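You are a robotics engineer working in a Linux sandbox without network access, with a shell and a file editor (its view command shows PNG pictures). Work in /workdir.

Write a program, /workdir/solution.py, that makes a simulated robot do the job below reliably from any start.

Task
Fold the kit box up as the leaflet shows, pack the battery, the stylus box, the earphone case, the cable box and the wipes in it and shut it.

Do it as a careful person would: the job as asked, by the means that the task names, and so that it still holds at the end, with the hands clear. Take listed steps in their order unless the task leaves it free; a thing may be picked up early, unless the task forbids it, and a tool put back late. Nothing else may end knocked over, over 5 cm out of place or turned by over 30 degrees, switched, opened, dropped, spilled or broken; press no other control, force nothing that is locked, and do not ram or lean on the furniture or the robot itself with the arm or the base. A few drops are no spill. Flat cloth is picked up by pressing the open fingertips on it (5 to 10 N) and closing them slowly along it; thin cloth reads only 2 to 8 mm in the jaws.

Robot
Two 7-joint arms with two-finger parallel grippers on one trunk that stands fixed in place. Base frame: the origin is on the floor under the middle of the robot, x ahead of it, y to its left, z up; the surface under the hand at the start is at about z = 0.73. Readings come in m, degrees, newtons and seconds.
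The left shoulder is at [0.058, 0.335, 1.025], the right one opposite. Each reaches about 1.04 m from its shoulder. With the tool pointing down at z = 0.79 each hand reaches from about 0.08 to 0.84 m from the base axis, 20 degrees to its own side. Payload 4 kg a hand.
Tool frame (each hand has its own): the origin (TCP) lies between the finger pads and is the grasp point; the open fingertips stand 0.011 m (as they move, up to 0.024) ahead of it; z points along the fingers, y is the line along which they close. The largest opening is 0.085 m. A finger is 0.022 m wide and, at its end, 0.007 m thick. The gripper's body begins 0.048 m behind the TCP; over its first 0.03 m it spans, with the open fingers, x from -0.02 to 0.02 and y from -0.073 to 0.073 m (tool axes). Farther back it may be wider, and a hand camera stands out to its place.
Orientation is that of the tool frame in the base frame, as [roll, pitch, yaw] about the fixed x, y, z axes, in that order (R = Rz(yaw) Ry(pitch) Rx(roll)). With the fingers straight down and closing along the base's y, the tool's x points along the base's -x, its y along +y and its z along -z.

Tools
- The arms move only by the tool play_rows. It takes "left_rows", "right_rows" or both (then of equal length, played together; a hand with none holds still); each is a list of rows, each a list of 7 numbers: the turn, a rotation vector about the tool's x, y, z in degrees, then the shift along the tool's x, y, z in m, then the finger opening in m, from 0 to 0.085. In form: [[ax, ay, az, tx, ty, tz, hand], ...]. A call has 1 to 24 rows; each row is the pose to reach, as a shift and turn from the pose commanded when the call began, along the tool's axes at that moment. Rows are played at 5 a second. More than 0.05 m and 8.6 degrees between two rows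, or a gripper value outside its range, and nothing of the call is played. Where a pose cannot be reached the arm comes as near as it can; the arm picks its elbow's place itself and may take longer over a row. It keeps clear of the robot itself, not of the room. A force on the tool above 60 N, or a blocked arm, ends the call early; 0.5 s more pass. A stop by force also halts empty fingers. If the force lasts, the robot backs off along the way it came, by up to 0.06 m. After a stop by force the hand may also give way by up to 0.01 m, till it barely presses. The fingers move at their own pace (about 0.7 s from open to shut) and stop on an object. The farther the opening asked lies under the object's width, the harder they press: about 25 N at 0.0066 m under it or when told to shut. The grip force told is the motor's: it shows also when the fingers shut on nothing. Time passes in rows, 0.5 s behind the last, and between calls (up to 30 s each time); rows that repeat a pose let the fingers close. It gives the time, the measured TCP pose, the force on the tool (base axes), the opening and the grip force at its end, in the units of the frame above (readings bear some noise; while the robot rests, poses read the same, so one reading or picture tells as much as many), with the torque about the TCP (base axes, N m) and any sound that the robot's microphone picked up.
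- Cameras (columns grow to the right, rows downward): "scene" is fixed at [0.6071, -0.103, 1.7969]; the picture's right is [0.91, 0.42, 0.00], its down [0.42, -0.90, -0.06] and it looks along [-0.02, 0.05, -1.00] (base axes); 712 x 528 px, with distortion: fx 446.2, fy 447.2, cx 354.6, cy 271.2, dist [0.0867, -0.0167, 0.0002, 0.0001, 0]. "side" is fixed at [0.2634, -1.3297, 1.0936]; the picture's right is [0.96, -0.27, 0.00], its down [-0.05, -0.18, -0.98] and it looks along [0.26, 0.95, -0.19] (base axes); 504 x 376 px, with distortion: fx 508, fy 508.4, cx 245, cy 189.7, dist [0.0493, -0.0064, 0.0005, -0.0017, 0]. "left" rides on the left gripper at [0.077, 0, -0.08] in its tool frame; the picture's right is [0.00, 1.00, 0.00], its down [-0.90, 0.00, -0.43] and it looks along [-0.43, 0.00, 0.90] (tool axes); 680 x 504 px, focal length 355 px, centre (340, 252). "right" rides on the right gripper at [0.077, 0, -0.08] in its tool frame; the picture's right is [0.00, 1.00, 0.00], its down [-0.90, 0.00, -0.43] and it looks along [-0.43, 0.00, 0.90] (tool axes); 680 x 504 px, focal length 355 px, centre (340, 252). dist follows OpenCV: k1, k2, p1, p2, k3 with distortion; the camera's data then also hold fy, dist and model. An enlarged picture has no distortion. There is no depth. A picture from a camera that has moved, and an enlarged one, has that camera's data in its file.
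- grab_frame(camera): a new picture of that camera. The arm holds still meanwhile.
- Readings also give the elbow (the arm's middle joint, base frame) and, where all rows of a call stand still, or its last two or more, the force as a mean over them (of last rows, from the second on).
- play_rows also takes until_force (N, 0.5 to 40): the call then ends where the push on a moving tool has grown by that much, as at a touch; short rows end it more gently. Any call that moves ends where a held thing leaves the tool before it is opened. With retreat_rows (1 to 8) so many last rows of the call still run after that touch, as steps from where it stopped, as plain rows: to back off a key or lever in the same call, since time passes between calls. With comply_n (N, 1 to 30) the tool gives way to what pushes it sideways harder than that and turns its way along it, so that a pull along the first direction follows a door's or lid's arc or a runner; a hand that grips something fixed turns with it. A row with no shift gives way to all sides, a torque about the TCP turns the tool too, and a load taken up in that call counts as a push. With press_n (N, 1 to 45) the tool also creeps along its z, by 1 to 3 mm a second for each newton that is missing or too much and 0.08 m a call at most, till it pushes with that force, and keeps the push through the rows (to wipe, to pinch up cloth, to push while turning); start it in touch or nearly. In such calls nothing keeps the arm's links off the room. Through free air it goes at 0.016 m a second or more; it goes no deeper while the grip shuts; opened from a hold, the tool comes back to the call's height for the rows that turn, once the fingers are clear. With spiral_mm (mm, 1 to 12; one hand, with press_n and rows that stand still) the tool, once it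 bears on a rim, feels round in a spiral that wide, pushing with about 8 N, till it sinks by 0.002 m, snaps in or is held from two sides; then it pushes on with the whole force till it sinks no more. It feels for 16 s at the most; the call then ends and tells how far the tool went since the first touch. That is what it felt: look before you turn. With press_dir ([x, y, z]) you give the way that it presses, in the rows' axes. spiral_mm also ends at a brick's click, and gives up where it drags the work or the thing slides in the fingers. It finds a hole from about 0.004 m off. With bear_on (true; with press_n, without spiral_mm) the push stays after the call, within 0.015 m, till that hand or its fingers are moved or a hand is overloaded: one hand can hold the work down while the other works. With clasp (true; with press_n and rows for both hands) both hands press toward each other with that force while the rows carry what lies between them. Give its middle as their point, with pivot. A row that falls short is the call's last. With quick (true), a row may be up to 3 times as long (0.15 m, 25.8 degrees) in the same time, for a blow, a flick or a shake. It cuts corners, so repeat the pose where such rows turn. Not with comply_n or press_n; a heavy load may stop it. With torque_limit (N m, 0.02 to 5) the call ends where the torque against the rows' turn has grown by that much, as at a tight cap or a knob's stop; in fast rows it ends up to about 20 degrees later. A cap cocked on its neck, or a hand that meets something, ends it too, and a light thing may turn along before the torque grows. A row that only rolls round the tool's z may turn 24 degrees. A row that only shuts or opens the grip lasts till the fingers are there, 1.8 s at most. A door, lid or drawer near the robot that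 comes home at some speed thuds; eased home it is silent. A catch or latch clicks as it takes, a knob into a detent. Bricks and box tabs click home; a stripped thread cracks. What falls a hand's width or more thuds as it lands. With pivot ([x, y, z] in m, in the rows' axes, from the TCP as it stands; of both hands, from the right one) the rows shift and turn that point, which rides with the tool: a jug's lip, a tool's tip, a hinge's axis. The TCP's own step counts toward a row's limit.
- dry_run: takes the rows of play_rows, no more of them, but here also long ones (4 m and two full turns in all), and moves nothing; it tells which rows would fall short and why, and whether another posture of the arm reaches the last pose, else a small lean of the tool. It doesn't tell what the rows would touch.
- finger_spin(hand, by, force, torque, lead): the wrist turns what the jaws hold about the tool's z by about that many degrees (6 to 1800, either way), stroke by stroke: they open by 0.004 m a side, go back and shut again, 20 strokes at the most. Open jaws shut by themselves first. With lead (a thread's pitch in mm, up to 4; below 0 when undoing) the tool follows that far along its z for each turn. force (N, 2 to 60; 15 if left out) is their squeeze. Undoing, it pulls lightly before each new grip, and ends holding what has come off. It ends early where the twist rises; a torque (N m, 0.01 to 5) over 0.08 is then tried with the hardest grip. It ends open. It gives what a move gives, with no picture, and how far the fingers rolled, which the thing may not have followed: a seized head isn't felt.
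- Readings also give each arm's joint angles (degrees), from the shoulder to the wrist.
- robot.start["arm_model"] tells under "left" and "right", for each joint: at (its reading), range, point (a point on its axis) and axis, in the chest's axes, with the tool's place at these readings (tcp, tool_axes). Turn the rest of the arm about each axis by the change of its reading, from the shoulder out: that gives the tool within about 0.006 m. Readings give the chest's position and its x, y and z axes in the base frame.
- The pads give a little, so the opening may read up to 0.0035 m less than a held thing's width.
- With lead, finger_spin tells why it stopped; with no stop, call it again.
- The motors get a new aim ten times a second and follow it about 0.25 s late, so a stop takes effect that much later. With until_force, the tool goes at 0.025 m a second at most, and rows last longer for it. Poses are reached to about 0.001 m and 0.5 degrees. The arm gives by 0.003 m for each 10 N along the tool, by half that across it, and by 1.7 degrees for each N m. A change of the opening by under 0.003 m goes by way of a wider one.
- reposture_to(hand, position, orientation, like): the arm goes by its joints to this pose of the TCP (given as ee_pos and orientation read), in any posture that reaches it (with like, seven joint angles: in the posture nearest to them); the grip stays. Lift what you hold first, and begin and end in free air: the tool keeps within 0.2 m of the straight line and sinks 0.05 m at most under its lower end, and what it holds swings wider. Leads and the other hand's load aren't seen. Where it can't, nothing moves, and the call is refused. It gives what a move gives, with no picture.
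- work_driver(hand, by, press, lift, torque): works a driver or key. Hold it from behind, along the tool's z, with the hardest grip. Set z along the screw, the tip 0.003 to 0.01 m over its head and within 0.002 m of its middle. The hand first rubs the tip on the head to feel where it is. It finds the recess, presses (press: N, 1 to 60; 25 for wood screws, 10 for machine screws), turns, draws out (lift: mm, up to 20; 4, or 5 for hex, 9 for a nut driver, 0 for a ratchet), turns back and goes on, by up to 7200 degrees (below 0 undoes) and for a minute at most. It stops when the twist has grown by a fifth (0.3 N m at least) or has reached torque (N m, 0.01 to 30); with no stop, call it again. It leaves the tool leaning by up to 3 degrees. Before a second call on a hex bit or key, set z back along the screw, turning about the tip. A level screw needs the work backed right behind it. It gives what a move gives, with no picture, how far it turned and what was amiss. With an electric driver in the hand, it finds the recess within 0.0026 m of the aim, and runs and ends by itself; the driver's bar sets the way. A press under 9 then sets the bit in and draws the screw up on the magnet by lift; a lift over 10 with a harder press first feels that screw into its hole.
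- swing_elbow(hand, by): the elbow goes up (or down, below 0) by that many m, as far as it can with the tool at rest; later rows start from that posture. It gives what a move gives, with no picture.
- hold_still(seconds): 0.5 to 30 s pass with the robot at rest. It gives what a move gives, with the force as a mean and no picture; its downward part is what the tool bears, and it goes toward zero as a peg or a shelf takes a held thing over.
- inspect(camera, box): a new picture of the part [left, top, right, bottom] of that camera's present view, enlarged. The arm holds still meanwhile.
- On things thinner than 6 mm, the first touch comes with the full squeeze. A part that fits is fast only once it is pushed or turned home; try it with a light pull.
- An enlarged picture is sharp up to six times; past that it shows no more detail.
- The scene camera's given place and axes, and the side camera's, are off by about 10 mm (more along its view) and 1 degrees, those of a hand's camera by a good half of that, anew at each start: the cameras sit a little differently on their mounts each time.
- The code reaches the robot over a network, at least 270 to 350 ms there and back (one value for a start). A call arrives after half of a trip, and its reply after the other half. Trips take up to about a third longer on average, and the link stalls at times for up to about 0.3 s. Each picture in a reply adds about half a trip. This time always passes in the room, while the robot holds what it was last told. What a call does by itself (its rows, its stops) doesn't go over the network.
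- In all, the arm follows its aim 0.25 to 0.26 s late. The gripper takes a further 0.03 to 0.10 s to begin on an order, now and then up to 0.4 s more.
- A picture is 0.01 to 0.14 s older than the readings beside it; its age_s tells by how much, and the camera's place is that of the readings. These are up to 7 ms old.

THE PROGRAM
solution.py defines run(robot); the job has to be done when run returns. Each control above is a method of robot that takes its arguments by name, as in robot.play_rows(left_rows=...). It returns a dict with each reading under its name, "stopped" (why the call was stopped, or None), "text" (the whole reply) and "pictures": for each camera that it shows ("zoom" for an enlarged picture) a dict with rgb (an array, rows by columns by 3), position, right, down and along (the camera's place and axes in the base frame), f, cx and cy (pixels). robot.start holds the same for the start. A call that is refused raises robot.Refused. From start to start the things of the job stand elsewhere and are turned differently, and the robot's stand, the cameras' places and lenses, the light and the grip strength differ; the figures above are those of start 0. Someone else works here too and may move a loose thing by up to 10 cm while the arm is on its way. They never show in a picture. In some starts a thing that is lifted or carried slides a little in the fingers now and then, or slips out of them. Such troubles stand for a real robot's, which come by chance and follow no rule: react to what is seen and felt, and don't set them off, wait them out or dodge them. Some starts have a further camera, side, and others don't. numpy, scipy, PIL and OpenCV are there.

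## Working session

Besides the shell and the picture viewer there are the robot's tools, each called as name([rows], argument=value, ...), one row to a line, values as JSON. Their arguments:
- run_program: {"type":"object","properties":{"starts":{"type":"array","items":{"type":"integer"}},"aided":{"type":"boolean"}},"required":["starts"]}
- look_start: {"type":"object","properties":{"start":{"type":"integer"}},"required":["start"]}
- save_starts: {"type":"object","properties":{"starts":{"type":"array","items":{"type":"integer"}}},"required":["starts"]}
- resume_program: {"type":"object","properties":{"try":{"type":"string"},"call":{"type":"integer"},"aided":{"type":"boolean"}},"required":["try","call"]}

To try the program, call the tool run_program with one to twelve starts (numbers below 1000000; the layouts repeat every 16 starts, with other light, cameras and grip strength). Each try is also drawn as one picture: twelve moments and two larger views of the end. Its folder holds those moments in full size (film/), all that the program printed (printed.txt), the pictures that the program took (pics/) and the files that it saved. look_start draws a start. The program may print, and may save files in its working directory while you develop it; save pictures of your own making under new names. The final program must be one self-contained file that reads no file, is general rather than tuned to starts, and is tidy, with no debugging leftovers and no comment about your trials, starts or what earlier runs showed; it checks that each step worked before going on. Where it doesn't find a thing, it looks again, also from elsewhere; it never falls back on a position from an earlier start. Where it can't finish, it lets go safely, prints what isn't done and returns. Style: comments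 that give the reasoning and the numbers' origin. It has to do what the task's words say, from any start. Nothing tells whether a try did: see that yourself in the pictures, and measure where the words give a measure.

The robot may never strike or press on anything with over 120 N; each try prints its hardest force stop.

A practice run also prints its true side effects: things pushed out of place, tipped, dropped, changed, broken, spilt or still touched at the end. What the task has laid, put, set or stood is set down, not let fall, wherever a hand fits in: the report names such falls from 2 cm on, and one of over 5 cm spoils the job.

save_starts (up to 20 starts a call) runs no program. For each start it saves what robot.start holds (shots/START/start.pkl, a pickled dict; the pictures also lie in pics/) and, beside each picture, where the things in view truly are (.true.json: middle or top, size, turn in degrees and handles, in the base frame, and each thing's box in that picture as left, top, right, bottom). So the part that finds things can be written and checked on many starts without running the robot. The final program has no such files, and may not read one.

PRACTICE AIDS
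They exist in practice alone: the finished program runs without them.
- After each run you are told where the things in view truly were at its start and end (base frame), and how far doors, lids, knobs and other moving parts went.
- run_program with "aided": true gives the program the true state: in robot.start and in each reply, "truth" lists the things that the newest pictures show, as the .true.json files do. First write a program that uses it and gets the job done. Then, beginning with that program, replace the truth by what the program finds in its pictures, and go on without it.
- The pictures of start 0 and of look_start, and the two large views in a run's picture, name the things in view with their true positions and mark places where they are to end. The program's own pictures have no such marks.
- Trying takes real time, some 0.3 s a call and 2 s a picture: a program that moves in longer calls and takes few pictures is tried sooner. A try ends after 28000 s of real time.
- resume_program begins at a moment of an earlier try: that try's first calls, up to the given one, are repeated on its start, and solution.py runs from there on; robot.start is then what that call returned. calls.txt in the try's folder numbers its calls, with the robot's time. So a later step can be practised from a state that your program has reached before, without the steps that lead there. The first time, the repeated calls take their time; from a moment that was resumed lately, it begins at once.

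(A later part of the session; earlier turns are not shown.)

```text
truly, at the start (base frame, m): kit box middle [0.422, -0.123, 0.731], turned 175.0 degrees; battery middle [0.353, 0.128, 0.739], turned -79.0 degrees; kit box inside top [0.422, -0.125, 0.733], turned 175.0 degrees; stylus box middle [0.347, 0.208, 0.738], turned -82.0 degrees; earphone case middle [0.479, 0.169, 0.739], turned 175.0 degrees; cable box middle [0.476, 0.266, 0.739], turned 133.0 degrees; wipes middle [0.605, 0.241, 0.738], turned -160.0 degrees; castor body middle [0.474, 0.367, 0.757], turned -90.0 degrees; body rest middle [0.48, 0.368, 0.745], turned -90.0 degrees; kit box front wall middle [0.43, -0.024, 0.731], turned to -0.0 degrees (shut 90.0, open 0.0); kit box wall top middle [0.433, 0.002, 0.731], turned to -0.0 degrees (shut 90.0, open 0.0); kit box left side middle [0.561, -0.134, 0.731], turned to 0.0 degrees (shut 90.0, open 0.0); kit box back wall middle [0.415, -0.222, 0.731], turned to -0.0 degrees (shut 90.0, open 0.0); castor stem middle [0.333, 0.465, 0.758], turned -90.0 degrees; grey castor wheel middle [0.333, 0.392, 0.739], turned -90.0 degrees; kit box inner wall middle [0.435, 0.027, 0.731], turned to 0.0 degrees (shut 90.0, open 0.0)
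truly, at the end (base frame, m): kit box middle [0.452, -0.075, 0.731], turned -179.0 degrees; battery middle [0.4, -0.109, 0.742], turned -89.0 degrees; kit box inside top [0.452, -0.077, 0.733], turned -179.0 degrees; stylus box middle [0.502, -0.115, 0.741], turned -89.0 degrees; earphone case middle [0.389, -0.049, 0.742], turned -179.0 degrees; cable box middle [0.517, -0.058, 0.742], turned -179.0 degrees; wipes middle [0.452, -0.054, 0.741], turned -179.0 degrees; kit box wall top middle [0.451, -0.001, 0.777], turned to 89.7 degrees (shut 90.0, open 0.0); kit box front wall middle [0.451, 0.002, 0.754], turned to 89.3 degrees (shut 90.0, open 0.0); kit box inner wall middle [0.451, -0.005, 0.755], turned to 89.4 degrees (shut 90.0, open 0.0); kit box lid flap middle [0.451, -0.009, 0.752], turned to 86.0 degrees (shut 90.0, open 0.0); kit box left front ear middle [0.539, 0.0, 0.754], turned to 89.6 degrees (shut 90.0, open 0.0); kit box right front ear middle [0.363, -0.003, 0.754], turned to 89.6 degrees (shut 90.0, open 0.0); kit box lid middle [0.453, -0.081, 0.774], turned to 93.8 degrees (shut 90.0, open 0.0); kit box back wall middle [0.454, -0.152, 0.754], turned to 88.5 degrees (shut 90.0, open 0.0); kit box left lid wing middle [0.563, -0.077, 0.756], turned to 95.9 degrees (shut 90.0, open 0.0)
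truly, parts that move: kit box front wall turns from 90 (shut) to 0 (open) degrees: -0 at the start, -0.2 to 92 on the way, 89.3 at the end; kit box wall top turns from 90 (shut) to 0 (open) degrees: -0 at the start, -0 to 93.8 on the way, 89.7 at the end; kit box left side turns from 90 (shut) to 0 (open) degrees: 0 at the start, 0 to 147.8 on the way, 89.5 at the end; kit box back wall turns from 90 (shut) to 0 (open) degrees: -0 at the start, -0.2 to 90.9 on the way, 88.5 at the end; kit box inner wall turns from 90 (shut) to 0 (open) degrees: 0 at the start, -0.5 to 126.2 on the way, 89.4 at the end; kit box lid flap turns from 90 (shut) to 0 (open) degrees: 0 at the start, 0 to 116.4 on the way, 86 at the end; kit box lid turns from 90 (shut) to 0 (open) degrees: 0 at the start, -2.2 to 93.8 on the way, 93.8 at the end; kit box left lid wing turns from 90 (shut) to 0 (open) degrees: 0 at the start, 0 to 172 on the way, 95.9 at the end

start 248: the program ran to its end; ended at 586 s after 316 calls; force stops 0; side effects: none; picture: runs/060_start248/film.png
truly, at the start (base frame, m): kit box middle [0.446, -0.06, 0.731], turned 170.0 degrees; battery middle [0.392, 0.183, 0.739], turned -96.0 degrees; kit box inside top [0.446, -0.062, 0.733], turned 170.0 degrees; stylus box middle [0.425, 0.287, 0.738], turned 87.0 degrees; earphone case middle [0.537, 0.312, 0.739], turned -11.0 degrees; cable box middle [0.636, 0.257, 0.739], turned -158.0 degrees; wipes middle [0.527, 0.205, 0.738], turned -169.0 degrees; castor body middle [0.524, 0.417, 0.757], turned -90.0 degrees; body rest middle [0.53, 0.418, 0.745], turned -90.0 degrees; grey castor wheel middle [0.383, 0.358, 0.739], turned -90.0 degrees; grey castor wheel middle [0.383, 0.442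, 0.739], turned -90.0 degrees; castor stem middle [0.383, 0.515, 0.758], turned -90.0 degrees; kit box back wall middle [0.429, -0.158, 0.731], turned to -0.0 degrees (shut 90.0, open 0.0); kit box front wall middle [0.463, 0.037, 0.731], turned to -0.0 degrees (shut 90.0, open 0.0); kit box left side middle [0.583, -0.085, 0.731], turned to 0.0 degrees (shut 90.0, open 0.0); brake disc middle [0.367, 0.558, 0.752], turned -90.0 degrees
truly, at the end (base frame, m): kit box middle [0.48, -0.021, 0.731], turned -179.0 degrees; battery middle [0.427, -0.057, 0.742], turned -88.0 degrees; kit box inside top [0.481, -0.023, 0.733], turned -179.0 degrees; stylus box middle [0.531, -0.063, 0.741], turned 91.0 degrees; earphone case middle [0.417, 0.0, 0.742], turned 1.0 degrees; cable box middle [0.544, -0.006, 0.742], turned -179.0 degrees; wipes middle [0.481, 0.001, 0.741], turned -179.0 degrees; kit box wall top middle [0.479, 0.052, 0.777], turned to 90.1 degrees (shut 90.0, open 0.0); kit box front wall middle [0.479, 0.056, 0.754], turned to 89.3 degrees (shut 90.0, open 0.0); kit box inner wall middle [0.479, 0.048, 0.754], turned to 89.0 degrees (shut 90.0, open 0.0); kit box lid flap middle [0.479, 0.045, 0.752], turned to 86.7 degrees (shut 90.0, open 0.0); kit box left front ear middle [0.567, 0.054, 0.754], turned to 89.6 degrees (shut 90.0, open 0.0); kit box right front ear middle [0.391, 0.051, 0.754], turned to 89.6 degrees (shut 90.0, open 0.0); kit box lid middle [0.481, -0.027, 0.773], turned to 93.3 degrees (shut 90.0, open 0.0); kit box left lid wing middle [0.591, -0.023, 0.756], turned to 95.1 degrees (shut 90.0, open 0.0); kit box left side middle [0.597, -0.019, 0.754], turned to 89.6 degrees (shut 90.0, open 0.0)
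truly, parts that move: kit box back wall turns from 90 (shut) to 0 (open) degrees: -0 at the start, -0.2 to 90.8 on the way, 89.2 at the end; kit box front wall turns from 90 (shut) to 0 (open) degrees: -0 at the start, -0.2 to 92.2 on the way, 89.3 at the end; kit box left side turns from 90 (shut) to 0 (open) degrees: 0 at the start, 0 to 146.4 on the way, 89.6 at the end; kit box lid flap turns from 90 (shut) to 0 (open) degrees: 0 at the start, 0 to 121.2 on the way, 86.7 at the end; kit box inner wall turns from 90 (shut) to 0 (open) degrees: -0 at the start, -2 to 127.4 on the way, 89 at the end; kit box lid turns from 90 (shut) to 0 (open) degrees: -0 at the start, -2.2 to 93.3 on the way, 93.3 at the end; kit box left lid wing turns from 90 (shut) to 0 (open) degrees: 0 at the start, 0 to 172 on the way, 95.1 at the end; kit box wall top turns from 90 (shut) to 0 (open) degrees: -0 at the start, -0.3 to 93.9 on the way, 90.1 at the end

start 249: the program ran to its end; ended at 600 s after 313 calls; force stops 0; side effects: none; picture: runs/060_start249/film.png
truly, at the start (base frame, m): kit box middle [0.531, -0.107, 0.731], turned 176.0 degrees; battery middle [0.468, 0.135, 0.739], turned -92.0 degrees; kit box inside top [0.531, -0.109, 0.733], turned 176.0 degrees; stylus box middle [0.417, 0.204, 0.738], turned -93.0 degrees; earphone case middle [0.603, 0.153, 0.739], turned -146.0 degrees; cable box middle [0.536, 0.283, 0.739], turned -73.0 degrees; wipes middle [0.727, 0.13, 0.738], turned 111.0 degrees; kit box back wall middle [0.524, -0.206, 0.731], turned to -0.0 degrees (shut 90.0, open 0.0); grey castor wheel middle [0.433, 0.308, 0.739], turned -90.0 degrees; castor body middle [0.574, 0.368, 0.757], turned -90.0 degrees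; kit box right side middle [0.392, -0.098, 0.731], turned to 0.0 degrees (shut 90.0, open 0.0); kit box front wall middle [0.538, -0.008, 0.731], turned to -0.0 degrees (shut 90.0, open 0.0); kit box right back ear middle [0.385, -0.196, 0.731], turned to 0.0 degrees (shut 90.0, open 0.0); kit box left side middle [0.67, -0.117, 0.731], turned to 0.0 degrees (shut 90.0, open 0.0); kit box lid middle [0.518, -0.3, 0.731], turned to 0.0 degrees (shut 90.0, open 0.0); kit box left back ear middle [0.663, -0.215, 0.731], turned to 0.0 degrees (shut 90.0, open 0.0)
truly, at the end (base frame, m): kit box middle [0.521, -0.066, 0.731], turned -180.0 degrees; battery middle [0.464, -0.101, 0.742], turned -90.0 degrees; kit box inside top [0.521, -0.067, 0.733], turned -180.0 degrees; stylus box middle [0.568, -0.11, 0.741], turned -90.0 degrees; earphone case middle [0.459, -0.043, 0.742], turned -180.0 degrees; cable box middle [0.585, -0.049, 0.742], turned 0.0 degrees; wipes middle [0.52, -0.045, 0.741], turned 180.0 degrees; kit box wall top middle [0.521, 0.008, 0.777], turned to 90.5 degrees (shut 90.0, open 0.0); kit box front wall middle [0.521, 0.011, 0.754], turned to 89.3 degrees (shut 90.0, open 0.0); kit box inner wall middle [0.521, 0.004, 0.754], turned to 88.6 degrees (shut 90.0, open 0.0); kit box lid flap middle [0.521, 0.0, 0.752], turned to 86.7 degrees (shut 90.0, open 0.0); kit box right front ear middle [0.433, 0.007, 0.754], turned to 89.6 degrees (shut 90.0, open 0.0); kit box left front ear middle [0.609, 0.008, 0.754], turned to 89.6 degrees (shut 90.0, open 0.0); kit box lid middle [0.521, -0.071, 0.773], turned to 93.3 degrees (shut 90.0, open 0.0); kit box back wall middle [0.521, -0.142, 0.754], turned to 89.2 degrees (shut 90.0, open 0.0); kit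 box right lid wing middle [0.411, -0.07, 0.756], turned to 95.5 degrees (shut 90.0, open 0.0)
truly, parts that move: kit box back wall turns from 90 (shut) to 0 (open) degrees: -0 at the start, -0.1 to 90.8 on the way, 89.2 at the end; kit box right side turns from 90 (shut) to 0 (open) degrees: 0 at the start, 0 to 145.8 on the way, 89.5 at the end; kit box front wall turns from 90 (shut) to 0 (open) degrees: -0 at the start, -0.2 to 92.1 on the way, 89.3 at the end; kit box right back ear turns from 90 (shut) to 0 (open) degrees: 0 at the start, -25 to 172 on the way, 95.5 at the end; kit box left side turns from 90 (shut) to 0 (open) degrees: 0 at the start, 0 to 145.8 on the way, 89.5 at the end; kit box lid turns from 90 (shut) to 0 (open) degrees: 0 at the start, -2.2 to 93.3 on the way, 93.3 at the end; kit box left back ear turns from 90 (shut) to 0 (open) degrees: 0 at the start, -24.5 to 172 on the way, 89.5 at the end; kit box lid flap turns from 90 (shut) to 0 (open) degrees: 0 at the start, 0 to 118.9 on the way, 86.7 at the end

start 250: the program ran to its end; ended at 601 s after 314 calls; force stops 0; side effects: none; picture: runs/060_start250/film.png
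truly, at the start (base frame, m): kit box middle [0.5, -0.119, 0.731], turned -167.0 degrees; battery middle [0.378, 0.154, 0.739], turned -100.0 degrees; kit box inside top [0.5, -0.121, 0.733], turned -167.0 degrees; stylus box middle [0.375, 0.234, 0.738], turned -79.0 degrees; earphone case middle [0.476, 0.167, 0.739], turned 72.0 degrees; cable box middle [0.583, 0.276, 0.739], turned 111.0 degrees; wipes middle [0.606, 0.14, 0.738], turned -118.0 degrees; castor body middle [0.524, 0.367, 0.757], turned -90.0 degrees; kit box front wall middle [0.478, -0.022, 0.731], turned to -0.0 degrees (shut 90.0, open 0.0); kit box left side middle [0.636, -0.088, 0.731], turned to 0.0 degrees (shut 90.0, open 0.0); kit box wall top middle [0.472, 0.003, 0.731], turned to -0.0 degrees (shut 90.0, open 0.0); body rest middle [0.53, 0.368, 0.745], turned -90.0 degrees; kit box back wall middle [0.522, -0.216, 0.731], turned to -0.0 degrees (shut 90.0, open 0.0); kit box left front ear middle [0.612, 0.011, 0.731], turned to -0.0 degrees (shut 90.0, open 0.0); kit box inner wall middle [0.466, 0.028, 0.731], turned to 0.0 degrees (shut 90.0, open 0.0); kit box left back ear middle [0.658, -0.184, 0.731], turned to 0.0 degrees (shut 90.0, open 0.0)
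truly, at the end (base frame, m): kit box middle [0.477, -0.085, 0.731], turned -179.0 degrees; battery middle [0.424, -0.121, 0.742], turned -89.0 degrees; kit box inside top [0.477, -0.087, 0.733], turned -179.0 degrees; stylus box middle [0.526, -0.124, 0.741], turned -89.0 degrees; earphone case middle [0.415, -0.063, 0.742], turned 1.0 degrees; cable box middle [0.542, -0.069, 0.742], turned -179.0 degrees; wipes middle [0.476, -0.065, 0.741], turned -179.0 degrees; kit box wall top middle [0.476, -0.012, 0.776], turned to 90.7 degrees (shut 90.0, open 0.0); kit box front wall middle [0.476, -0.008, 0.754], turned to 89.4 degrees (shut 90.0, open 0.0); kit box inner wall middle [0.476, -0.015, 0.754], turned to 88.4 degrees (shut 90.0, open 0.0); kit box lid flap middle [0.477, -0.019, 0.752], turned to 86.9 degrees (shut 90.0, open 0.0); kit box right front ear middle [0.388, -0.013, 0.754], turned to 89.6 degrees (shut 90.0, open 0.0); kit box left front ear middle [0.565, -0.011, 0.754], turned to 89.6 degrees (shut 90.0, open 0.0); kit box lid middle [0.477, -0.091, 0.773], turned to 93.2 degrees (shut 90.0, open 0.0); kit box back wall middle [0.478, -0.162, 0.754], turned to 89.4 degrees (shut 90.0, open 0.0); kit box right lid wing middle [0.367, -0.09, 0.756], turned to 96.1 degrees (shut 90.0, open 0.0)
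truly, parts that move: kit box front wall turns from 90 (shut) to 0 (open) degrees: -0 at the start, -0.2 to 91.9 on the way, 89.4 at the end; kit box left side turns from 90 (shut) to 0 (open) degrees: 0 at the start, 0 to 146.9 on the way, 89.5 at the end; kit box wall top turns from 90 (shut) to 0 (open) degrees: -0 at the start, -0 to 93.9 on the way, 90.7 at the end; kit box back wall turns from 90 (shut) to 0 (open) degrees: -0 at the start, -0.2 to 90.7 on the way, 89.4 at the end; kit box left front ear turns from 90 (shut) to 0 (open) degrees: -0 at the start, -27.8 to 172 on the way, 89.6 at the end; kit box inner wall turns from 90 (shut) to 0 (open) degrees: 0 at the start, -2.2 to 126.2 on the way, 88.4 at the end; kit box left back ear turns from 90 (shut) to 0 (open) degrees: 0 at the start, -27.7 to 172 on the way, 89.5 at the end; kit box right lid wing turns from 90 (shut) to 0 (open) degrees: 0 at the start, 0 to 172 on the way, 96.1 at the end

start 251: the program ran to its end; ended at 672 s after 348 calls; force stops 0; side effects: none; picture: runs/060_start251/film.png
truly, at the start (base frame, m): kit box middle [0.43, -0.067, 0.731], turned -177.0 degrees; battery middle [0.271, 0.177, 0.739], turned 170.0 degrees; kit box inside top [0.43, -0.069, 0.733], turned -177.0 degrees; stylus box middle [0.354, 0.29, 0.738], turned -91.0 degrees; earphone case middle [0.413, 0.157, 0.739], turned -59.0 degrees; cable box middle [0.551, 0.323, 0.739], turned 94.0 degrees; wipes middle [0.448, 0.23, 0.738], turned -89.0 degrees; castor body middle [0.474, 0.417, 0.757], turned -90.0 degrees; body rest middle [0.48, 0.418, 0.745], turned -90.0 degrees; kit box front wall middle [0.424, 0.032, 0.731], turned to -0.0 degrees (shut 90.0, open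 0.0); kit box wall top middle [0.422, 0.058, 0.731], turned to -0.0 degrees (shut 90.0, open 0.0); kit box left side middle [0.569, -0.059, 0.731], turned to 0.0 degrees (shut 90.0, open 0.0); kit box inner wall middle [0.421, 0.083, 0.731], turned to 0.0 degrees (shut 90.0, open 0.0); kit box back wall middle [0.435, -0.166, 0.731], turned to -0.0 degrees (shut 90.0, open 0.0); kit box left front ear middle [0.563, 0.043, 0.731], turned to -0.0 degrees (shut 90.0, open 0.0); grey castor wheel middle [0.333, 0.358, 0.739], turned -90.0 degrees
truly, at the end (base frame, m): kit box middle [0.451, -0.015, 0.731], turned -179.0 degrees; battery middle [0.398, -0.048, 0.742], turned 91.0 degrees; kit box inside top [0.451, -0.017, 0.733], turned -179.0 degrees; stylus box middle [0.502, -0.055, 0.741], turned -88.0 degrees; earphone case middle [0.386, 0.008, 0.742], turned 2.0 degrees; cable box middle [0.514, 0.002, 0.742], turned -178.0 degrees; wipes middle [0.452, 0.013, 0.741], turned 2.0 degrees; kit box wall top middle [0.45, 0.059, 0.777], turned to 90.3 degrees (shut 90.0, open 0.0); kit box front wall middle [0.45, 0.062, 0.754], turned to 89.3 degrees (shut 90.0, open 0.0); kit box inner wall middle [0.45, 0.055, 0.754], turned to 88.8 degrees (shut 90.0, open 0.0); kit box lid flap middle [0.45, 0.051, 0.755], turned to 86.5 degrees (shut 90.0, open 0.0); kit box right front ear middle [0.362, 0.056, 0.754], turned to 89.6 degrees (shut 90.0, open 0.0); kit box left front ear middle [0.538, 0.061, 0.754], turned to 89.6 degrees (shut 90.0, open 0.0); kit box lid middle [0.452, -0.021, 0.775], turned to 93.3 degrees (shut 90.0, open 0.0); kit box back wall middle [0.453, -0.092, 0.754], turned to 88.1 degrees (shut 90.0, open 0.0); kit box right lid wing middle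 [0.341, -0.022, 0.758], turned to 96.1 degrees (shut 90.0, open 0.0)
truly, parts that move: kit box front wall turns from 90 (shut) to 0 (open) degrees: -0 at the start, -0.2 to 91.9 on the way, 89.3 at the end; kit box wall top turns from 90 (shut) to 0 (open) degrees: -0 at the start, -0.4 to 93.9 on the way, 90.3 at the end; kit box left side turns from 90 (shut) to 0 (open) degrees: 0 at the start, 0 to 145.8 on the way, 89.5 at the end; kit box inner wall turns from 90 (shut) to 0 (open) degrees: 0 at the start, -0.2 to 125.1 on the way, 88.8 at the end; kit box back wall turns from 90 (shut) to 0 (open) degrees: -0 at the start, -0.2 to 90.8 on the way, 88.1 at the end; kit box left front ear turns from 90 (shut) to 0 (open) degrees: -0 at the start, -24.5 to 172 on the way, 89.6 at the end; kit box lid flap turns from 90 (shut) to 0 (open) degrees: 0 at the start, 0 to 117.4 on the way, 86.5 at the end; kit box lid turns from 90 (shut) to 0 (open) degrees: 0 at the start, -2.4 to 93.3 on the way, 93.3 at the end

start 252: the program ran to its end; ended at 671 s after 338 calls; force stops 0; side effects: none; picture: runs/060_start252/film.png
truly, at the start (base frame, m): kit box middle [0.6, -0.242, 0.731], turned -177.0 degrees; battery middle [0.477, -0.01, 0.739], turned -114.0 degrees; kit box inside top [0.6, -0.244, 0.733], turned -177.0 degrees; stylus box middle [0.503, 0.081, 0.738], turned 108.0 degrees; earphone case middle [0.752, -0.057, 0.739], turned -101.0 degrees; cable box middle [0.63, 0.084, 0.739], turned 135.0 degrees; wipes middle [0.746, 0.071, 0.738], turned 4.0 degrees; grey castor wheel middle [0.483, 0.158, 0.739], turned -90.0 degrees; castor body middle [0.624, 0.217, 0.757], turned -90.0 degrees; grey castor wheel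 middle [0.483, 0.242, 0.739], turned -90.0 degrees; castor stem middle [0.483, 0.315, 0.758], turned -90.0 degrees; kit box right side middle [0.461, -0.249, 0.731], turned to 0.0 degrees (shut 90.0, open 0.0); body rest middle [0.63, 0.218, 0.745], turned -90.0 degrees; kit box right back ear middle [0.467, -0.348, 0.731], turned to 0.0 degrees (shut 90.0, open 0.0); kit box right front ear middle [0.456, -0.148, 0.731], turned to -0.0 degrees (shut 90.0, open 0.0); brake disc middle [0.467, 0.358, 0.752], turned -90.0 degrees
truly, at the end (base frame, m): kit box middle [0.571, -0.195, 0.731], turned -179.0 degrees; battery middle [0.518, -0.231, 0.742], turned -89.0 degrees; kit box inside top [0.571, -0.197, 0.733], turned -179.0 degrees; stylus box middle [0.621, -0.235, 0.741], turned 91.0 degrees; earphone case middle [0.508, -0.174, 0.742], turned -178.0 degrees; cable box middle [0.633, -0.177, 0.742], turned -179.0 degrees; wipes middle [0.568, -0.173, 0.741], turned 1.0 degrees; kit box wall top middle [0.57, -0.122, 0.777], turned to 90.5 degrees (shut 90.0, open 0.0); kit box front wall middle [0.57, -0.118, 0.754], turned to 89.3 degrees (shut 90.0, open 0.0); kit box inner wall middle [0.57, -0.125, 0.754], turned to 88.6 degrees (shut 90.0, open 0.0); kit box lid flap middle [0.57, -0.13, 0.752], turned to 85.5 degrees (shut 90.0, open 0.0); kit box left front ear middle [0.658, -0.121, 0.754], turned to 89.6 degrees (shut 90.0, open 0.0); kit box right front ear middle [0.482, -0.123, 0.754], turned to 89.6 degrees (shut 90.0, open 0.0); kit box lid middle [0.571, -0.202, 0.773], turned to 94.3 degrees (shut 90.0, open 0.0); kit box back wall middle [0.571, -0.272, 0.754], turned to 88.3 degrees (shut 90.0, open 0.0); kit box left lid wing middle [0.681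, -0.198, 0.756], turned to 96.2 degrees (shut 90.0, open 0.0)
truly, parts that move: kit box right side turns from 90 (shut) to 0 (open) degrees: 0 at the start, 0 to 143.1 on the way, 89.5 at the end; kit box right back ear turns from 90 (shut) to 0 (open) degrees: 0 at the start, -18.1 to 172 on the way, 92.8 at the end; kit box right front ear turns from 90 (shut) to 0 (open) degrees: -0 at the start, -18.1 to 172 on the way, 89.6 at the end; kit box right lid wing turns from 90 (shut) to 0 (open) degrees: 0 at the start, 0 to 172 on the way, 95.6 at the end; kit box lid flap turns from 90 (shut) to 0 (open) degrees: 0 at the start, 0 to 115.6 on the way, 85.5 at the end; kit box inner wall turns from 90 (shut) to 0 (open) degrees: 0 at the start, -3.4 to 127.6 on the way, 88.6 at the end; kit box wall top turns from 90 (shut) to 0 (open) degrees: -0 at the start, -0 to 93.9 on the way, 90.5 at the end; kit box lid turns from 90 (shut) to 0 (open) degrees: 0 at the start, -2.3 to 94.3 on the way, 94.3 at the end

start 254: the program ran to its end; ended at 644 s after 318 calls; force stops 0; side effects: none; picture: runs/060_start254/film.png
truly, at the start (base frame, m): kit box middle [0.559, -0.154, 0.731], turned 180.0 degrees; battery middle [0.463, 0.057, 0.739], turned -98.0 degrees; kit box inside top [0.559, -0.156, 0.733], turned 180.0 degrees; stylus box middle [0.47, 0.138, 0.738], turned 87.0 degrees; earphone case middle [0.596, 0.108, 0.739], turned -3.0 degrees; cable box middle [0.676, 0.085, 0.739], turned -88.0 degrees; wipes middle [0.719, 0.019, 0.738], turned -96.0 degrees; grey castor wheel middle [0.483, 0.208, 0.739], turned -90.0 degrees; castor body middle [0.624, 0.268, 0.757], turned -90.0 degrees; grey castor wheel middle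 [0.483, 0.292, 0.739], turned -90.0 degrees; kit box right back ear middle [0.419, -0.253, 0.731], turned to 0.0 degrees (shut 90.0, open 0.0); body rest middle [0.63, 0.268, 0.745], turned -90.0 degrees; kit box back wall middle [0.558, -0.253, 0.731], turned to -0.0 degrees (shut 90.0, open 0.0); kit box inner wall middle [0.559, -0.004, 0.731], turned to 0.0 degrees (shut 90.0, open 0.0); kit box right lid wing middle [0.429, -0.35, 0.731], turned to 0.0 degrees (shut 90.0, open 0.0); kit box right side middle [0.419, -0.154, 0.731], turned to 0.0 degrees (shut 90.0, open 0.0)
truly, at the end (base frame, m): kit box middle [0.583, -0.098, 0.731], turned -179.0 degrees; battery middle [0.533, -0.131, 0.742], turned -88.0 degrees; kit box inside top [0.583, -0.099, 0.733], turned -179.0 degrees; stylus box middle [0.636, -0.136, 0.741], turned 91.0 degrees; earphone case middle [0.52, -0.075, 0.742], turned 1.0 degrees; cable box middle [0.646, -0.08, 0.742], turned -179.0 degrees; wipes middle [0.582, -0.073, 0.741], turned -178.0 degrees; kit box wall top middle [0.582, -0.024, 0.776], turned to 91.2 degrees (shut 90.0, open 0.0); kit box front wall middle [0.582, -0.021, 0.754], turned to 89.3 degrees (shut 90.0, open 0.0); kit box inner wall middle [0.582, -0.028, 0.754], turned to 87.9 degrees (shut 90.0, open 0.0); kit box lid flap middle [0.582, -0.032, 0.752], turned to 86.3 degrees (shut 90.0, open 0.0); kit box left front ear middle [0.67, -0.022, 0.754], turned to 89.6 degrees (shut 90.0, open 0.0); kit box right front ear middle [0.494, -0.026, 0.754], turned to 89.6 degrees (shut 90.0, open 0.0); kit box lid middle [0.583, -0.103, 0.773], turned to 93.6 degrees (shut 90.0, open 0.0); kit box left lid wing middle [0.693, -0.099, 0.756], turned to 95.9 degrees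 (shut 90.0, open 0.0); kit box right lid wing middle [0.473, -0.103, 0.756], turned to 95.8 degrees (shut 90.0, open 0.0)
truly, parts that move: kit box right back ear turns from 90 (shut) to 0 (open) degrees: 0 at the start, -27.9 to 172 on the way, 89.5 at the end; kit box back wall turns from 90 (shut) to 0 (open) degrees: -0 at the start, -0.1 to 90.8 on the way, 89 at the end; kit box inner wall turns from 90 (shut) to 0 (open) degrees: 0 at the start, -0.6 to 129.1 on the way, 87.9 at the end; kit box right lid wing turns from 90 (shut) to 0 (open) degrees: 0 at the start, 0 to 172 on the way, 95.8 at the end; kit box right side turns from 90 (shut) to 0 (open) degrees: 0 at the start, 0 to 146.8 on the way, 89.5 at the end; kit box lid flap turns from 90 (shut) to 0 (open) degrees: 0 at the start, 0 to 121.1 on the way, 86.3 at the end; kit box lid turns from 90 (shut) to 0 (open) degrees: 0 at the start, -2.1 to 93.6 on the way, 93.6 at the end; kit box wall top turns from 90 (shut) to 0 (open) degrees: -0 at the start, -0 to 94.1 on the way, 91.2 at the end

start 255: the program ran to its end; ended at 604 s after 313 calls; force stops 0; side effects: none; picture: runs/060_start255/film.png
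truly, at the start (base frame, m): kit box middle [0.46, -0.09, 0.731], turned -163.0 degrees; battery middle [0.413, 0.182, 0.739], turned 10.0 degrees; kit box inside top [0.46, -0.092, 0.733], turned -163.0 degrees; stylus box middle [0.34, 0.17, 0.738], turned -162.0 degrees; earphone case middle [0.495, 0.182, 0.739], turned -103.0 degrees; cable box middle [0.587, 0.225, 0.739], turned 173.0 degrees; wipes middle [0.611, 0.13, 0.738], turned -71.0 degrees; kit box back wall middle [0.488, -0.185, 0.731], turned to -0.0 degrees (shut 90.0, open 0.0); kit box left back ear middle [0.621, -0.145, 0.731], turned to 0.0 degrees (shut 90.0, open 0.0); kit box left side middle [0.593, -0.05, 0.731], turned to 0.0 degrees (shut 90.0, open 0.0); kit box lid middle [0.515, -0.275, 0.731], turned to 0.0 degrees (shut 90.0, open 0.0); kit box left lid wing middle [0.64, -0.241, 0.731], turned to 0.0 degrees (shut 90.0, open 0.0); kit box front wall middle [0.431, 0.005, 0.731], turned to -0.0 degrees (shut 90.0, open 0.0); castor body middle [0.524, 0.368, 0.757], turned -90.0 degrees; kit box left front ear middle [0.564, 0.047, 0.731], turned to -0.0 degrees (shut 90.0, open 0.0); kit box right back ear middle [0.355, -0.224, 0.731], turned to 0.0 degrees (shut 90.0, open 0.0)
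truly, at the end (base frame, m): kit box middle [0.476, -0.057, 0.731], turned -179.0 degrees; battery middle [0.421, -0.091, 0.742], turned 91.0 degrees; kit box inside top [0.476, -0.059, 0.733], turned -179.0 degrees; stylus box middle [0.524, -0.097, 0.741], turned -89.0 degrees; earphone case middle [0.413, -0.036, 0.742], turned -178.0 degrees; cable box middle [0.54, -0.04, 0.742], turned -179.0 degrees; wipes middle [0.474, -0.032, 0.741], turned 1.0 degrees; kit box wall top middle [0.474, 0.016, 0.777], turned to 90.0 degrees (shut 90.0, open 0.0); kit box front wall middle [0.474, 0.019, 0.754], turned to 89.3 degrees (shut 90.0, open 0.0); kit box inner wall middle [0.474, 0.012, 0.754], turned to 89.1 degrees (shut 90.0, open 0.0); kit box lid flap middle [0.474, 0.008, 0.752], turned to 86.8 degrees (shut 90.0, open 0.0); kit box right front ear middle [0.386, 0.014, 0.754], turned to 89.6 degrees (shut 90.0, open 0.0); kit box left front ear middle [0.562, 0.018, 0.754], turned to 89.6 degrees (shut 90.0, open 0.0); kit box lid middle [0.476, -0.063, 0.773], turned to 93.2 degrees (shut 90.0, open 0.0); kit box back wall middle [0.477, -0.134, 0.754], turned to 89.4 degrees (shut 90.0, open 0.0); kit box right lid wing middle [0.366, -0.063, 0.756], turned to 96.1 degrees (shut 90.0, open 0.0)
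truly, parts that move: kit box back wall turns from 90 (shut) to 0 (open) degrees: -0 at the start, -0.2 to 90.8 on the way, 89.4 at the end; kit box left back ear turns from 90 (shut) to 0 (open) degrees: 0 at the start, -26.7 to 172 on the way, 89.5 at the end; kit box left side turns from 90 (shut) to 0 (open) degrees: 0 at the start, 0 to 146.6 on the way, 89.5 at the end; kit box lid turns from 90 (shut) to 0 (open) degrees: 0 at the start, -2.3 to 93.2 on the way, 93.2 at the end; kit box left lid wing turns from 90 (shut) to 0 (open) degrees: 0 at the start, 0 to 172 on the way, 95.8 at the end; kit box front wall turns from 90 (shut) to 0 (open) degrees: -0 at the start, -0.2 to 92.5 on the way, 89.3 at the end; kit box left front ear turns from 90 (shut) to 0 (open) degrees: -0 at the start, -26.8 to 172 on the way, 89.6 at the end; kit box right back ear turns from 90 (shut) to 0 (open) degrees: 0 at the start, -27.9 to 172 on the way, 92.5 at the end

start 256: the program ran to its end; ended at 610 s after 320 calls; force stops 0; side effects: none; picture: runs/060_start256/film.png
truly, at the start (base frame, m): kit box middle [0.548, -0.179, 0.731], turned -161.0 degrees; battery middle [0.438, 0.074, 0.739], turned -85.0 degrees; kit box inside top [0.548, -0.181, 0.733], turned -161.0 degrees; stylus box middle [0.464, 0.147, 0.738], turned 72.0 degrees; earphone case middle [0.611, 0.062, 0.739], turned -70.0 degrees; cable box middle [0.591, 0.156, 0.739], turned -15.0 degrees; wipes middle [0.697, 0.207, 0.738], turned 10.0 degrees; kit box front wall middle [0.516, -0.085, 0.731], turned to -0.0 degrees (shut 90.0, open 0.0); kit box wall top middle [0.508, -0.061, 0.731], turned to -0.0 degrees (shut 90.0, open 0.0); kit box right side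 middle [0.416, -0.224, 0.731], turned to 0.0 degrees (shut 90.0, open 0.0); kit box back wall middle [0.579, -0.274, 0.731], turned to -0.0 degrees (shut 90.0, open 0.0); kit box inner wall middle [0.5, -0.037, 0.731], turned to 0.0 degrees (shut 90.0, open 0.0); kit box right front ear middle [0.384, -0.127, 0.731], turned to -0.0 degrees (shut 90.0, open 0.0); castor body middle [0.574, 0.318, 0.757], turned -90.0 degrees; grey castor wheel middle [0.433, 0.258, 0.739], turned -90.0 degrees; kit box right back ear middle [0.448, -0.317, 0.731], turned to 0.0 degrees (shut 90.0, open 0.0)
truly, at the end (base frame, m): kit box middle [0.527, -0.152, 0.731], turned -178.0 degrees; battery middle [0.471, -0.189, 0.742], turned -88.0 degrees; kit box inside top [0.527, -0.153, 0.733], turned -178.0 degrees; stylus box middle [0.576, -0.191, 0.741], turned 92.0 degrees; earphone case middle [0.463, -0.133, 0.742], turned 2.0 degrees; cable box middle [0.591, -0.135, 0.742], turned 2.0 degrees; wipes middle [0.527, -0.129, 0.741], turned 2.0 degrees; kit box wall top middle [0.525, -0.078, 0.776], turned to 90.9 degrees (shut 90.0, open 0.0); kit box front wall middle [0.525, -0.075, 0.754], turned to 89.3 degrees (shut 90.0, open 0.0); kit box inner wall middle [0.526, -0.082, 0.754], turned to 88.2 degrees (shut 90.0, open 0.0); kit box lid flap middle [0.526, -0.086, 0.752], turned to 86.4 degrees (shut 90.0, open 0.0); kit box right front ear middle [0.437, -0.081, 0.754], turned to 89.6 degrees (shut 90.0, open 0.0); kit box left front ear middle [0.614, -0.076, 0.754], turned to 89.6 degrees (shut 90.0, open 0.0); kit box lid middle [0.528, -0.157, 0.773], turned to 93.5 degrees (shut 90.0, open 0.0); kit box back wall middle [0.53, -0.229, 0.754], turned to 89.1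 degrees (shut 90.0, open 0.0); kit box right lid wing middle [0.417, -0.158, 0.756], turned to 95.8 degrees (shut 90.0, open 0.0)
truly, parts that move: kit box front wall turns from 90 (shut) to 0 (open) degrees: -0 at the start, -0.2 to 92 on the way, 89.3 at the end; kit box wall top turns from 90 (shut) to 0 (open) degrees: -0 at the start, -0 to 93.8 on the way, 90.9 at the end; kit box right side turns from 90 (shut) to 0 (open) degrees: 0 at the start, 0 to 144.9 on the way, 89.5 at the end; kit box back wall turns from 90 (shut) to 0 (open) degrees: -0 at the start, -0.2 to 90.9 on the way, 89.1 at the end; kit box inner wall turns from 90 (shut) to 0 (open) degrees: 0 at the start, -4.1 to 128.4 on the way, 88.2 at the end; kit box right front ear turns from 90 (shut) to 0 (open) degrees: -0 at the start, -22.6 to 172 on the way, 89.6 at the end; kit box right back ear turns from 90 (shut) to 0 (open) degrees: 0 at the start, -22.6 to 172 on the way, 91.2 at the end; kit box right lid wing turns from 90 (shut) to 0 (open) degrees: 0 at the start, 0 to 172 on the way, 95.8 at the end
```

```bash
cd /workdir; for d in runs/060_*; do echo "$d pries $(grep -c '^edge' $d/log.txt) stands $(grep -c stands $d/log.txt) plans $(grep -c '# plan' $d/log.txt) stops $(grep -c STOP $d/log.txt) short $(grep -c SHORT $d/log.txt) $(grep '# shut' $d/log.txt | tr '\n' ' ') $(grep SOUND $d/log.txt | cut -c6- | tr '\n' ' ') | $(tail -1 $d/log.txt | cut -c1-20)"; done; sed -n '/== pack/,$p' runs/060_start242/log.txt | grep -v "# find"; cat runs/060_start242/printed.txt
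```

```text
runs/060_start242 pries 6 stands 6 plans 7 stops 2 short 0   # shut 762.91 0.00 0.00 0.00 0.39 -1.44   click, click  | The box is folded, p
runs/060_start243 pries 7 stands 6 plans 5 stops 0 short 0   # shut 668.09 0.00 0.00 0.00 -0.37 -0.29   click, click  | The box is folded, p
runs/060_start246 pries 7 stands 7 plans 5 stops 1 short 0   # shut 778.40 0.00 0.00 0.00 0.08 1.96   click, click  | The box is folded, p
runs/060_start247 pries 6 stands 6 plans 5 stops 0 short 0   # shut 622.09 0.00 0.00 0.00 -0.76 0.76   click, click  | The box is folded, p
runs/060_start248 pries 6 stands 6 plans 5 stops 2 short 0   # shut 565.72 0.00 0.00 0.00 -1.09 3.46   click, click  | The box is folded, p
runs/060_start249 pries 6 stands 6 plans 5 stops 0 short 0   # shut 901.58 0.00 0.00 0.00 0.04 -0.34   click, click  | The box is folded, p
runs/060_start250 pries 6 stands 6 plans 5 stops 0 short 0   # shut 528.38 0.00 0.00 0.00 1.31 -1.42   click, click  | The box is folded, p
runs/060_start251 pries 7 stands 7 plans 6 stops 1 short 0   # shut 841.07 0.00 0.00 0.00 0.20 0.17   click, click  | The box is folded, p
runs/060_start252 pries 7 stands 6 plans 5 stops 0 short 0   # shut 854.49 0.00 0.00 0.00 0.23 -0.90   click, click  | The box is folded, p
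runs/060_start254 pries 6 stands 6 plans 5 stops 4 short 0   # shut 708.99 0.00 0.00 0.00 0.49 5.26   click, click  | The box is folded, p
runs/060_start255 pries 6 stands 6 plans 5 stops 0 short 0   # shut 715.16 0.00 0.00 0.00 -0.10 -0.51   click, click  | The box is folded, p
runs/060_start256 pries 6 stands 6 plans 5 stops 1 short 0   # shut 776.65 0.00 0.00 0.00 0.79 -0.10   click, click  | The box is folded, p
== pack the things t418
  # measure 128.44 0.01 1.17 1.58 0.42
  # plan battery left -178.21 -178.91 0
grip l [-122.1  247.     5.6] F [-0.1 -0.3 -1.1] w44.1  t454
  # aim -119.24 244.31
  # held 219.67 -6.69 -2.14 -0.19
down l [-49.7 -34.7   6.3] F [-0.4 -0.8 -1.2] w44.1  t463
  # lies battery -56.77 -32.59 -0.30
  # plan stylus box left 103.66 1.09 4
grip l [-211.9  265.9    3.9] F [-0.2 -0.1 -0.6] w23.6  t482
  # aim -212.02 265.84
STOP stopped in row 13 (left hand): the held thing left the tool; the commanded pose is now the measured one
  # plan stylus box left 14.76 1.09 0
grip l [-25.5  22.3   3.3] F [ 0.3 -0.1  0.6] w16.9  t508
  # aim -25.17 22.40
  # held 0.09 -13.61 -0.96 -0.11
down l [ 37.5 -40.5   3.4] F [-1.  -1.   2.3] w16.9  t517
  # lies stylus box 52.02 -40.11 0.03
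  # plan earphone case left 10.61 91.09 0
grip l [  2.5 227.6   5. ] F [ 0.4 -0.1 -0.4] w41.8  t530
  # aim 1.32 227.14
  # held -0.00 -0.02 -0.40 -6.25
down l [-63.4  25.9   5.8] F [-0.1 -0.6  0.7] w41.8  t539
  # lies earphone case -62.54 22.84 -0.17
  # plan cable box left -41.09 -88.91 0
grip l [  6.1 328.6   4.6] F [-0.5 -0.7  0.4] w37.9  t552
  # aim 4.86 328.35
STOP stopped in row 2 (left hand): the held thing left the tool; the commanded pose is now the measured one
  # plan cable box left -41.50 -88.91 0
grip l [  4.9 332.8   5. ] F [ 0.7 -0.7  0.2] w37.9  t574
  # aim 4.85 330.04
  # held 190.90 -0.72 -0.15 0.18
down l [64.7 16.5  6.9] F [-0.3  0.6  3. ] w37.9  t584
  # lies cable box 64.24 17.60 -0.13
  # plan wipes left -68.97 -88.91 0
grip l [ 91.6 250.8   5.7] F [-1.1 -0.5 -1. ] w39.9  t597
  # aim 91.40 250.68
  # held 210.74 -1.27 -0.46 0.24
down l [ 0.3 23.6  7.4] F [0.5 0.3 2.4] w39.9  t607
  # lies wipes -0.45 25.53 -0.17
  # measure 124.86 0.01 -0.14 -0.01 -0.01
== shut the lid t616
  # measure 140.72 0.01 0.38 1.26 -0.08
cup r [ -0.7 -51.4  34.4] F [-0.8 -1.   0.9] w85.3  t641
    l [-0.6 88.6 25.8] F [ 0.4 -0.4 -0.2] w60.0  t641
clamp r [ -0.3 -38.9  34.7] F [-1.2 -3.7  1. ] w86.0  t643
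    l [-0.6 89.5 25.9] F [ 0.6  2.4 -0.7] w60.0  t643
tuck r [ -1.  -37.2  35.3] F [ 1.  -2.   1.9] w86.0  t647
    l [-0.  68.8 60.7] F [0.1 3.7 0. ] w60.0  t647
in r [ -1.  -34.2  36.8] F [ 0.1 -3.   7.9] w86.6  t649
    l [-0.1 73.7 46. ] F [ 0.2  3.8 -1.9] w60.0  t649
home r [ -2.2 -33.5  34.2] F [ 0.1 -1.9  7.4] w86.9  t653
    l [ 0.  89.2 25.9] F [0.9 2.3 0.1] w60.1  t653
off r [ -0.3 -40.8  38.5] F [-1.  -0.5  0. ] w85.3  t655
  # shut 762.91 0.00 0.00 0.00 0.39 -1.44
The box is folded, packed and shut.
```

View /workdir/runs/060_start242/film.png

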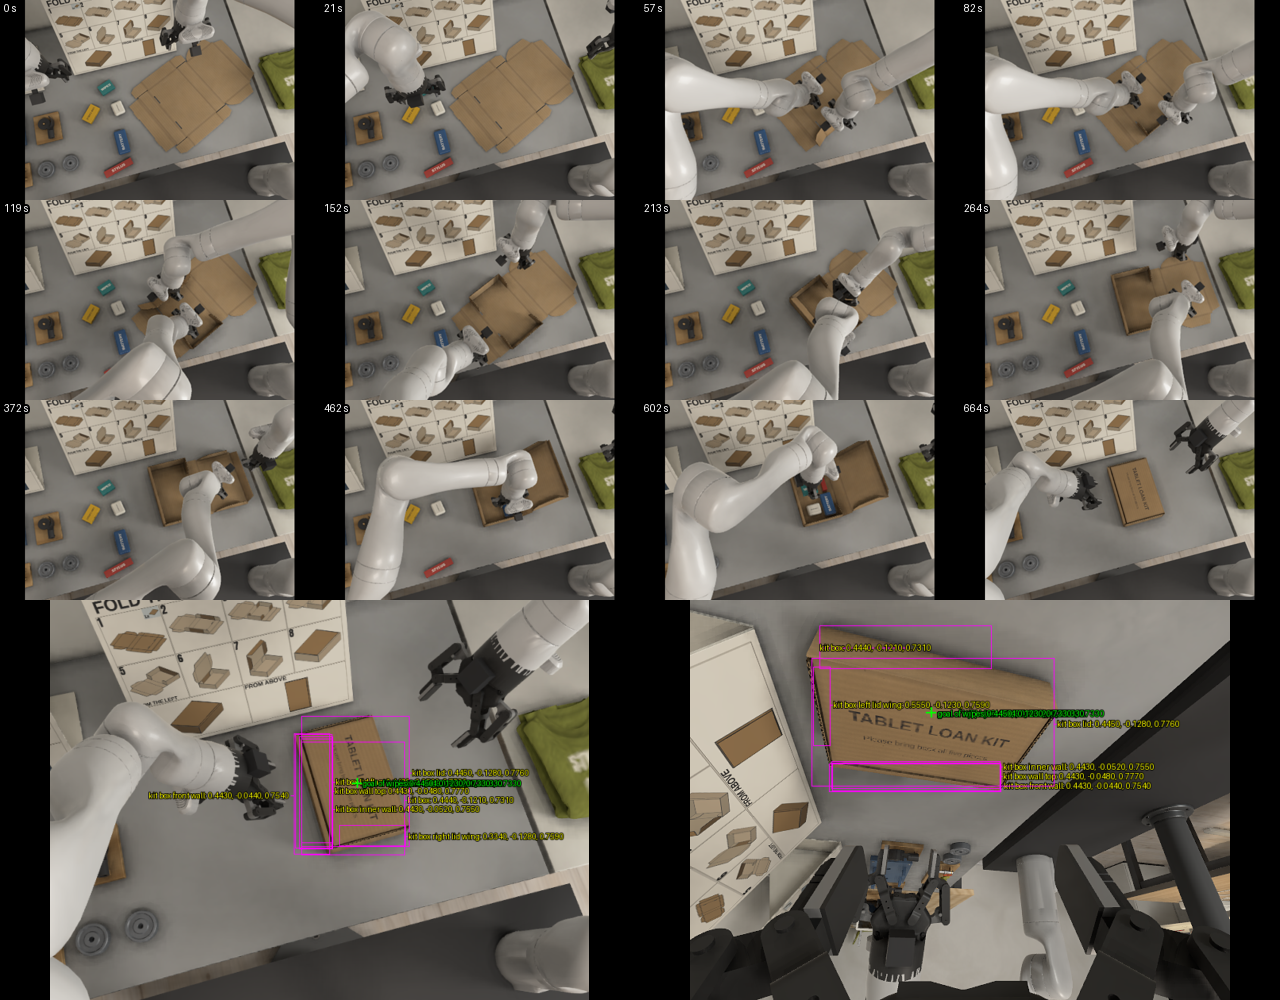

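```bash
cd /workdir && for n in 243 246 251; do echo "--- $n"; sed -n '/== crease/,/== raise the back/p' runs/060_start$n/log.txt | grep -E "^(edge|arc|crease)|stands" | sed 's/ w0.[0-9]//; s/  */ /g' | awk '{print}' | sed -n '9,32p' | cut -c1-70; done; grep -B1 STOP runs/060_start2{46,48,51,54,56}/log.txt | cut -c10-130 | grep -v '^$'; grep -h stands runs/060_*/log.txt | awk '{print $3}' | sort -n | tail -8 | tr '\n' ' '
```

```text
--- 243
edge r [-153.9 -200.9 -0.3] F [-15.4 2.3 3.4] t321
arc r [-154. -200.8 6.2] F [-16.5 -3.1 -0.4] t323
arc r [-152. -202.2 12. ] F [-14.9 -1.4 0.4] t324
arc r [-148.6 -203.7 17.9] F [-15.2 -0.7 2.9] t325
arc r [-130.9 -203.6 24.8] F [ 1.1 0.1 -0.1] t328
edge r [-160.6 -201.1 -0. ] F [-16.4 0. 3.4] t345
arc r [-152.2 -201.2 8.3] F [-16. -1. 3.5] t346
arc r [-149.4 -201.9 13.5] F [-15.4 1. 3.8] t348
arc r [-143.6 -202.1 21. ] F [-13.5 -2.5 7.9] t349
arc r [-133.2 -202.3 28.3] F [-9.5 1.7 10.2] t351
arc r [-120.1 -201.8 32.5] F [-4.5 -0. 5.2] t352
crease r [ -96.1 -201.1 3.8] F [ 2.9 -0.2 17.1] t358
 # stands 0.00 3.96 -1.37 0.54
edge r [ -1.2 -305.5 -0.5] F [ -1.2 -20.7 5.4] t384
arc r [ -1. -307.2 6.4] F [ -0.9 -17.6 -0.7] t386
arc r [ -0.1 -305.4 11.7] F [ 0.3 -19.8 0.5] t388
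arc r [ -0.5 -299.6 21.9] F [ 0. -20.7 7.6] t389
arc r [ -0.4 -290.4 30.3] F [ 0.6 -12.5 11.6] t390
arc r [ -0.5 -275.8 35.9] F [-0. -5.4 14.5] t392
crease r [ -0.5 -264.7 24. ] F [ 0.5 -4.4 -1.6] t397
 # stands 0.00 -1.17 -2.88 0.60
--- 246
edge r [-153.4 -201.6 1.9] F [-15.7 -1.3 -1. ] t305
arc r [-154.7 -202.8 4.3] F [-17.6 1.4 -0.5] t306
arc r [-152.8 -202.9 11.9] F [-16.3 -2.2 0.7] t308
arc r [-149.2 -203.4 18.4] F [-17.4 1.1 5.3] t309
arc r [-142.6 -203.2 26.2] F [-15.8 -0.9 9.1] t311
arc r [-128.2 -203.1 34.4] F [-9.5 -0.1 14.7] t312
crease r [ -97.1 -200.2 4.7] F [-1.1 -1.1 18.6] t318
 # stands 0.00 -3.05 -0.52 0.50
edge r [ -1.1 -305.7 0. ] F [ -0.8 -23.7 7.2] t345
arc r [ -1.2 -306.5 8.1] F [ -3. -21.9 -0.5] t347
arc r [ -1. -304.9 12.8] F [ -0.9 -22.7 2.4] t349
arc r [ -1. -299.7 22.1] F [ 0.8 -23. 12.2] t350
arc r [ -0.8 -289.9 30.9] F [ -1.5 -14.1 12.8] t352
arc r [ -0.9 -275.8 35.7] F [ 0.1 -6.7 17.4] t353
crease r [ -0.3 -262.6 24.2] F [ 0.2 -3.9 -0.2] t359
 # stands 1.00 0.22 20.91 -0.22
edge r [ -0.5 -280.7 -0. ] F [-0.6 -2.5 4.1] t379
crease r [ -1. -263. 22.7] F [ 1.3 -3.5 -0.6] t385
 # stands 0.00 0.96 -0.29 -0.15
--- 251
edge r [-153.5 -201.7 0.7] F [-17. -0.3 -0.4] t315
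arc r [-154.6 -201.9 4.5] F [-17.8 -1. -0.6] t317
arc r [-153. -202.1 10.9] F [-16.7 1. -0.4] t318
arc r [-149.4 -201.9 18.5] F [-17.1 -0.3 5.3] t320
arc r [-142.6 -201.9 26.2] F [-16.2 -1.3 9.9] t321
arc r [-129.3 -201.7 34.3] F [-10.1 -0.4 16.7] t323
crease r [ -97.2 -200.1 4.5] F [-1.7 1.4 22. ] t329
 # stands 0.00 -2.68 -1.65 0.45
edge r [ -0. -306.7 -0.2] F [ -0.9 -22.8 7.2] t358
arc r [ 0.2 -306.5 8.2] F [ -4.1 -21.9 -0.3] t359
arc r [ -0. -304.7 12.9] F [ 1.3 -24.7 4.3] t361
arc r [ 0.1 -299.3 22.2] F [ 0.5 -21.5 9.6] t362
arc r [ 0. -290.5 30.1] F [ -1.4 -15.4 14.1] t364
arc r [ 0.2 -277.4 35.4] F [ 0.5 -6.1 14.7] t365
crease r [ 0.5 -265.4 21.8] F [-0. -5.5 -0.2] t371
 # stands 1.00 -1.23 19.43 0.47
edge r [ 1.9 -283.6 -0.1] F [-1. -2.6 2.3] t393
crease r [ -0.6 -263.8 22.1] F [-1.1 -5.3 -1.3] t399
 # stands 0.00 -0.26 -2.35 0.34
start246/log.txt-    l [-1.  73.8 46.4] F [ 0.3  3.3 -2.4] w59.8  t604
start246/log.txt:STOP stopped in row 6 (right hand): the held thing left the tool; the commanded pose is now the measured
start248/log.txt-    l [-0.5 73.  45.8] F [ 0.   4.7 -4.2] w59.6  t572
start248/log.txt:STOP stopped in row 3 (right hand): the held thing left the tool; the commanded pose is now the measured
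start248/log.txt-    l [-0.6 88.9 53.1] F [-0.7  1.2 -0.4] w59.6  t576
start248/log.txt:STOP stopped in row 4 (right hand): the held thing left the tool; the commanded pose is now the measured
start251/log.txt-  # aim -173.31 206.44
start251/log.txt:STOP stopped in row 9 (left hand): the held thing left the tool; the commanded pose is now the measured 
start254/log.txt-    l [-64.7  73.2   6.8] F [ 5.9 -5.6  4.5] w9.5  t248
start254/log.txt:STOP stopped in row 5 (right hand): the arm was blocked; the commanded pose is now the measured one
start254/log.txt-    l [-63.4  73.3   5.7] F [-0.4  0.5  1.6] w9.3 stopped in row 5 (right hand): t250
start254/log.txt:STOP stopped in row 13 (right hand): the arm was blocked; the commanded pose is now the measured one
start254/log.txt-    l [-1.  74.5 45.6] F [ 0.9  4.2 -2.4] w59.9  t629
start254/log.txt:STOP stopped in row 3 (right hand): the held thing left the tool; the commanded pose is now the measured
start254/log.txt-    l [-0.3 89.2 54. ] F [0.2 1.1 0.3] w59.7  t633
start254/log.txt:STOP stopped in row 3 (right hand): the held thing left the tool; the commanded pose is now the measured
start256/log.txt-    l [-0.  88.9 26.3] F [0.7 2.8 0.1] w60.0  t599
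start256/log.txt:STOP stopped in row 4 (right hand): the held thing left the tool; the commanded pose is now the measured
0.00 0.00 0.00 0.00 0.00 0.00 1.00 1.00 
```

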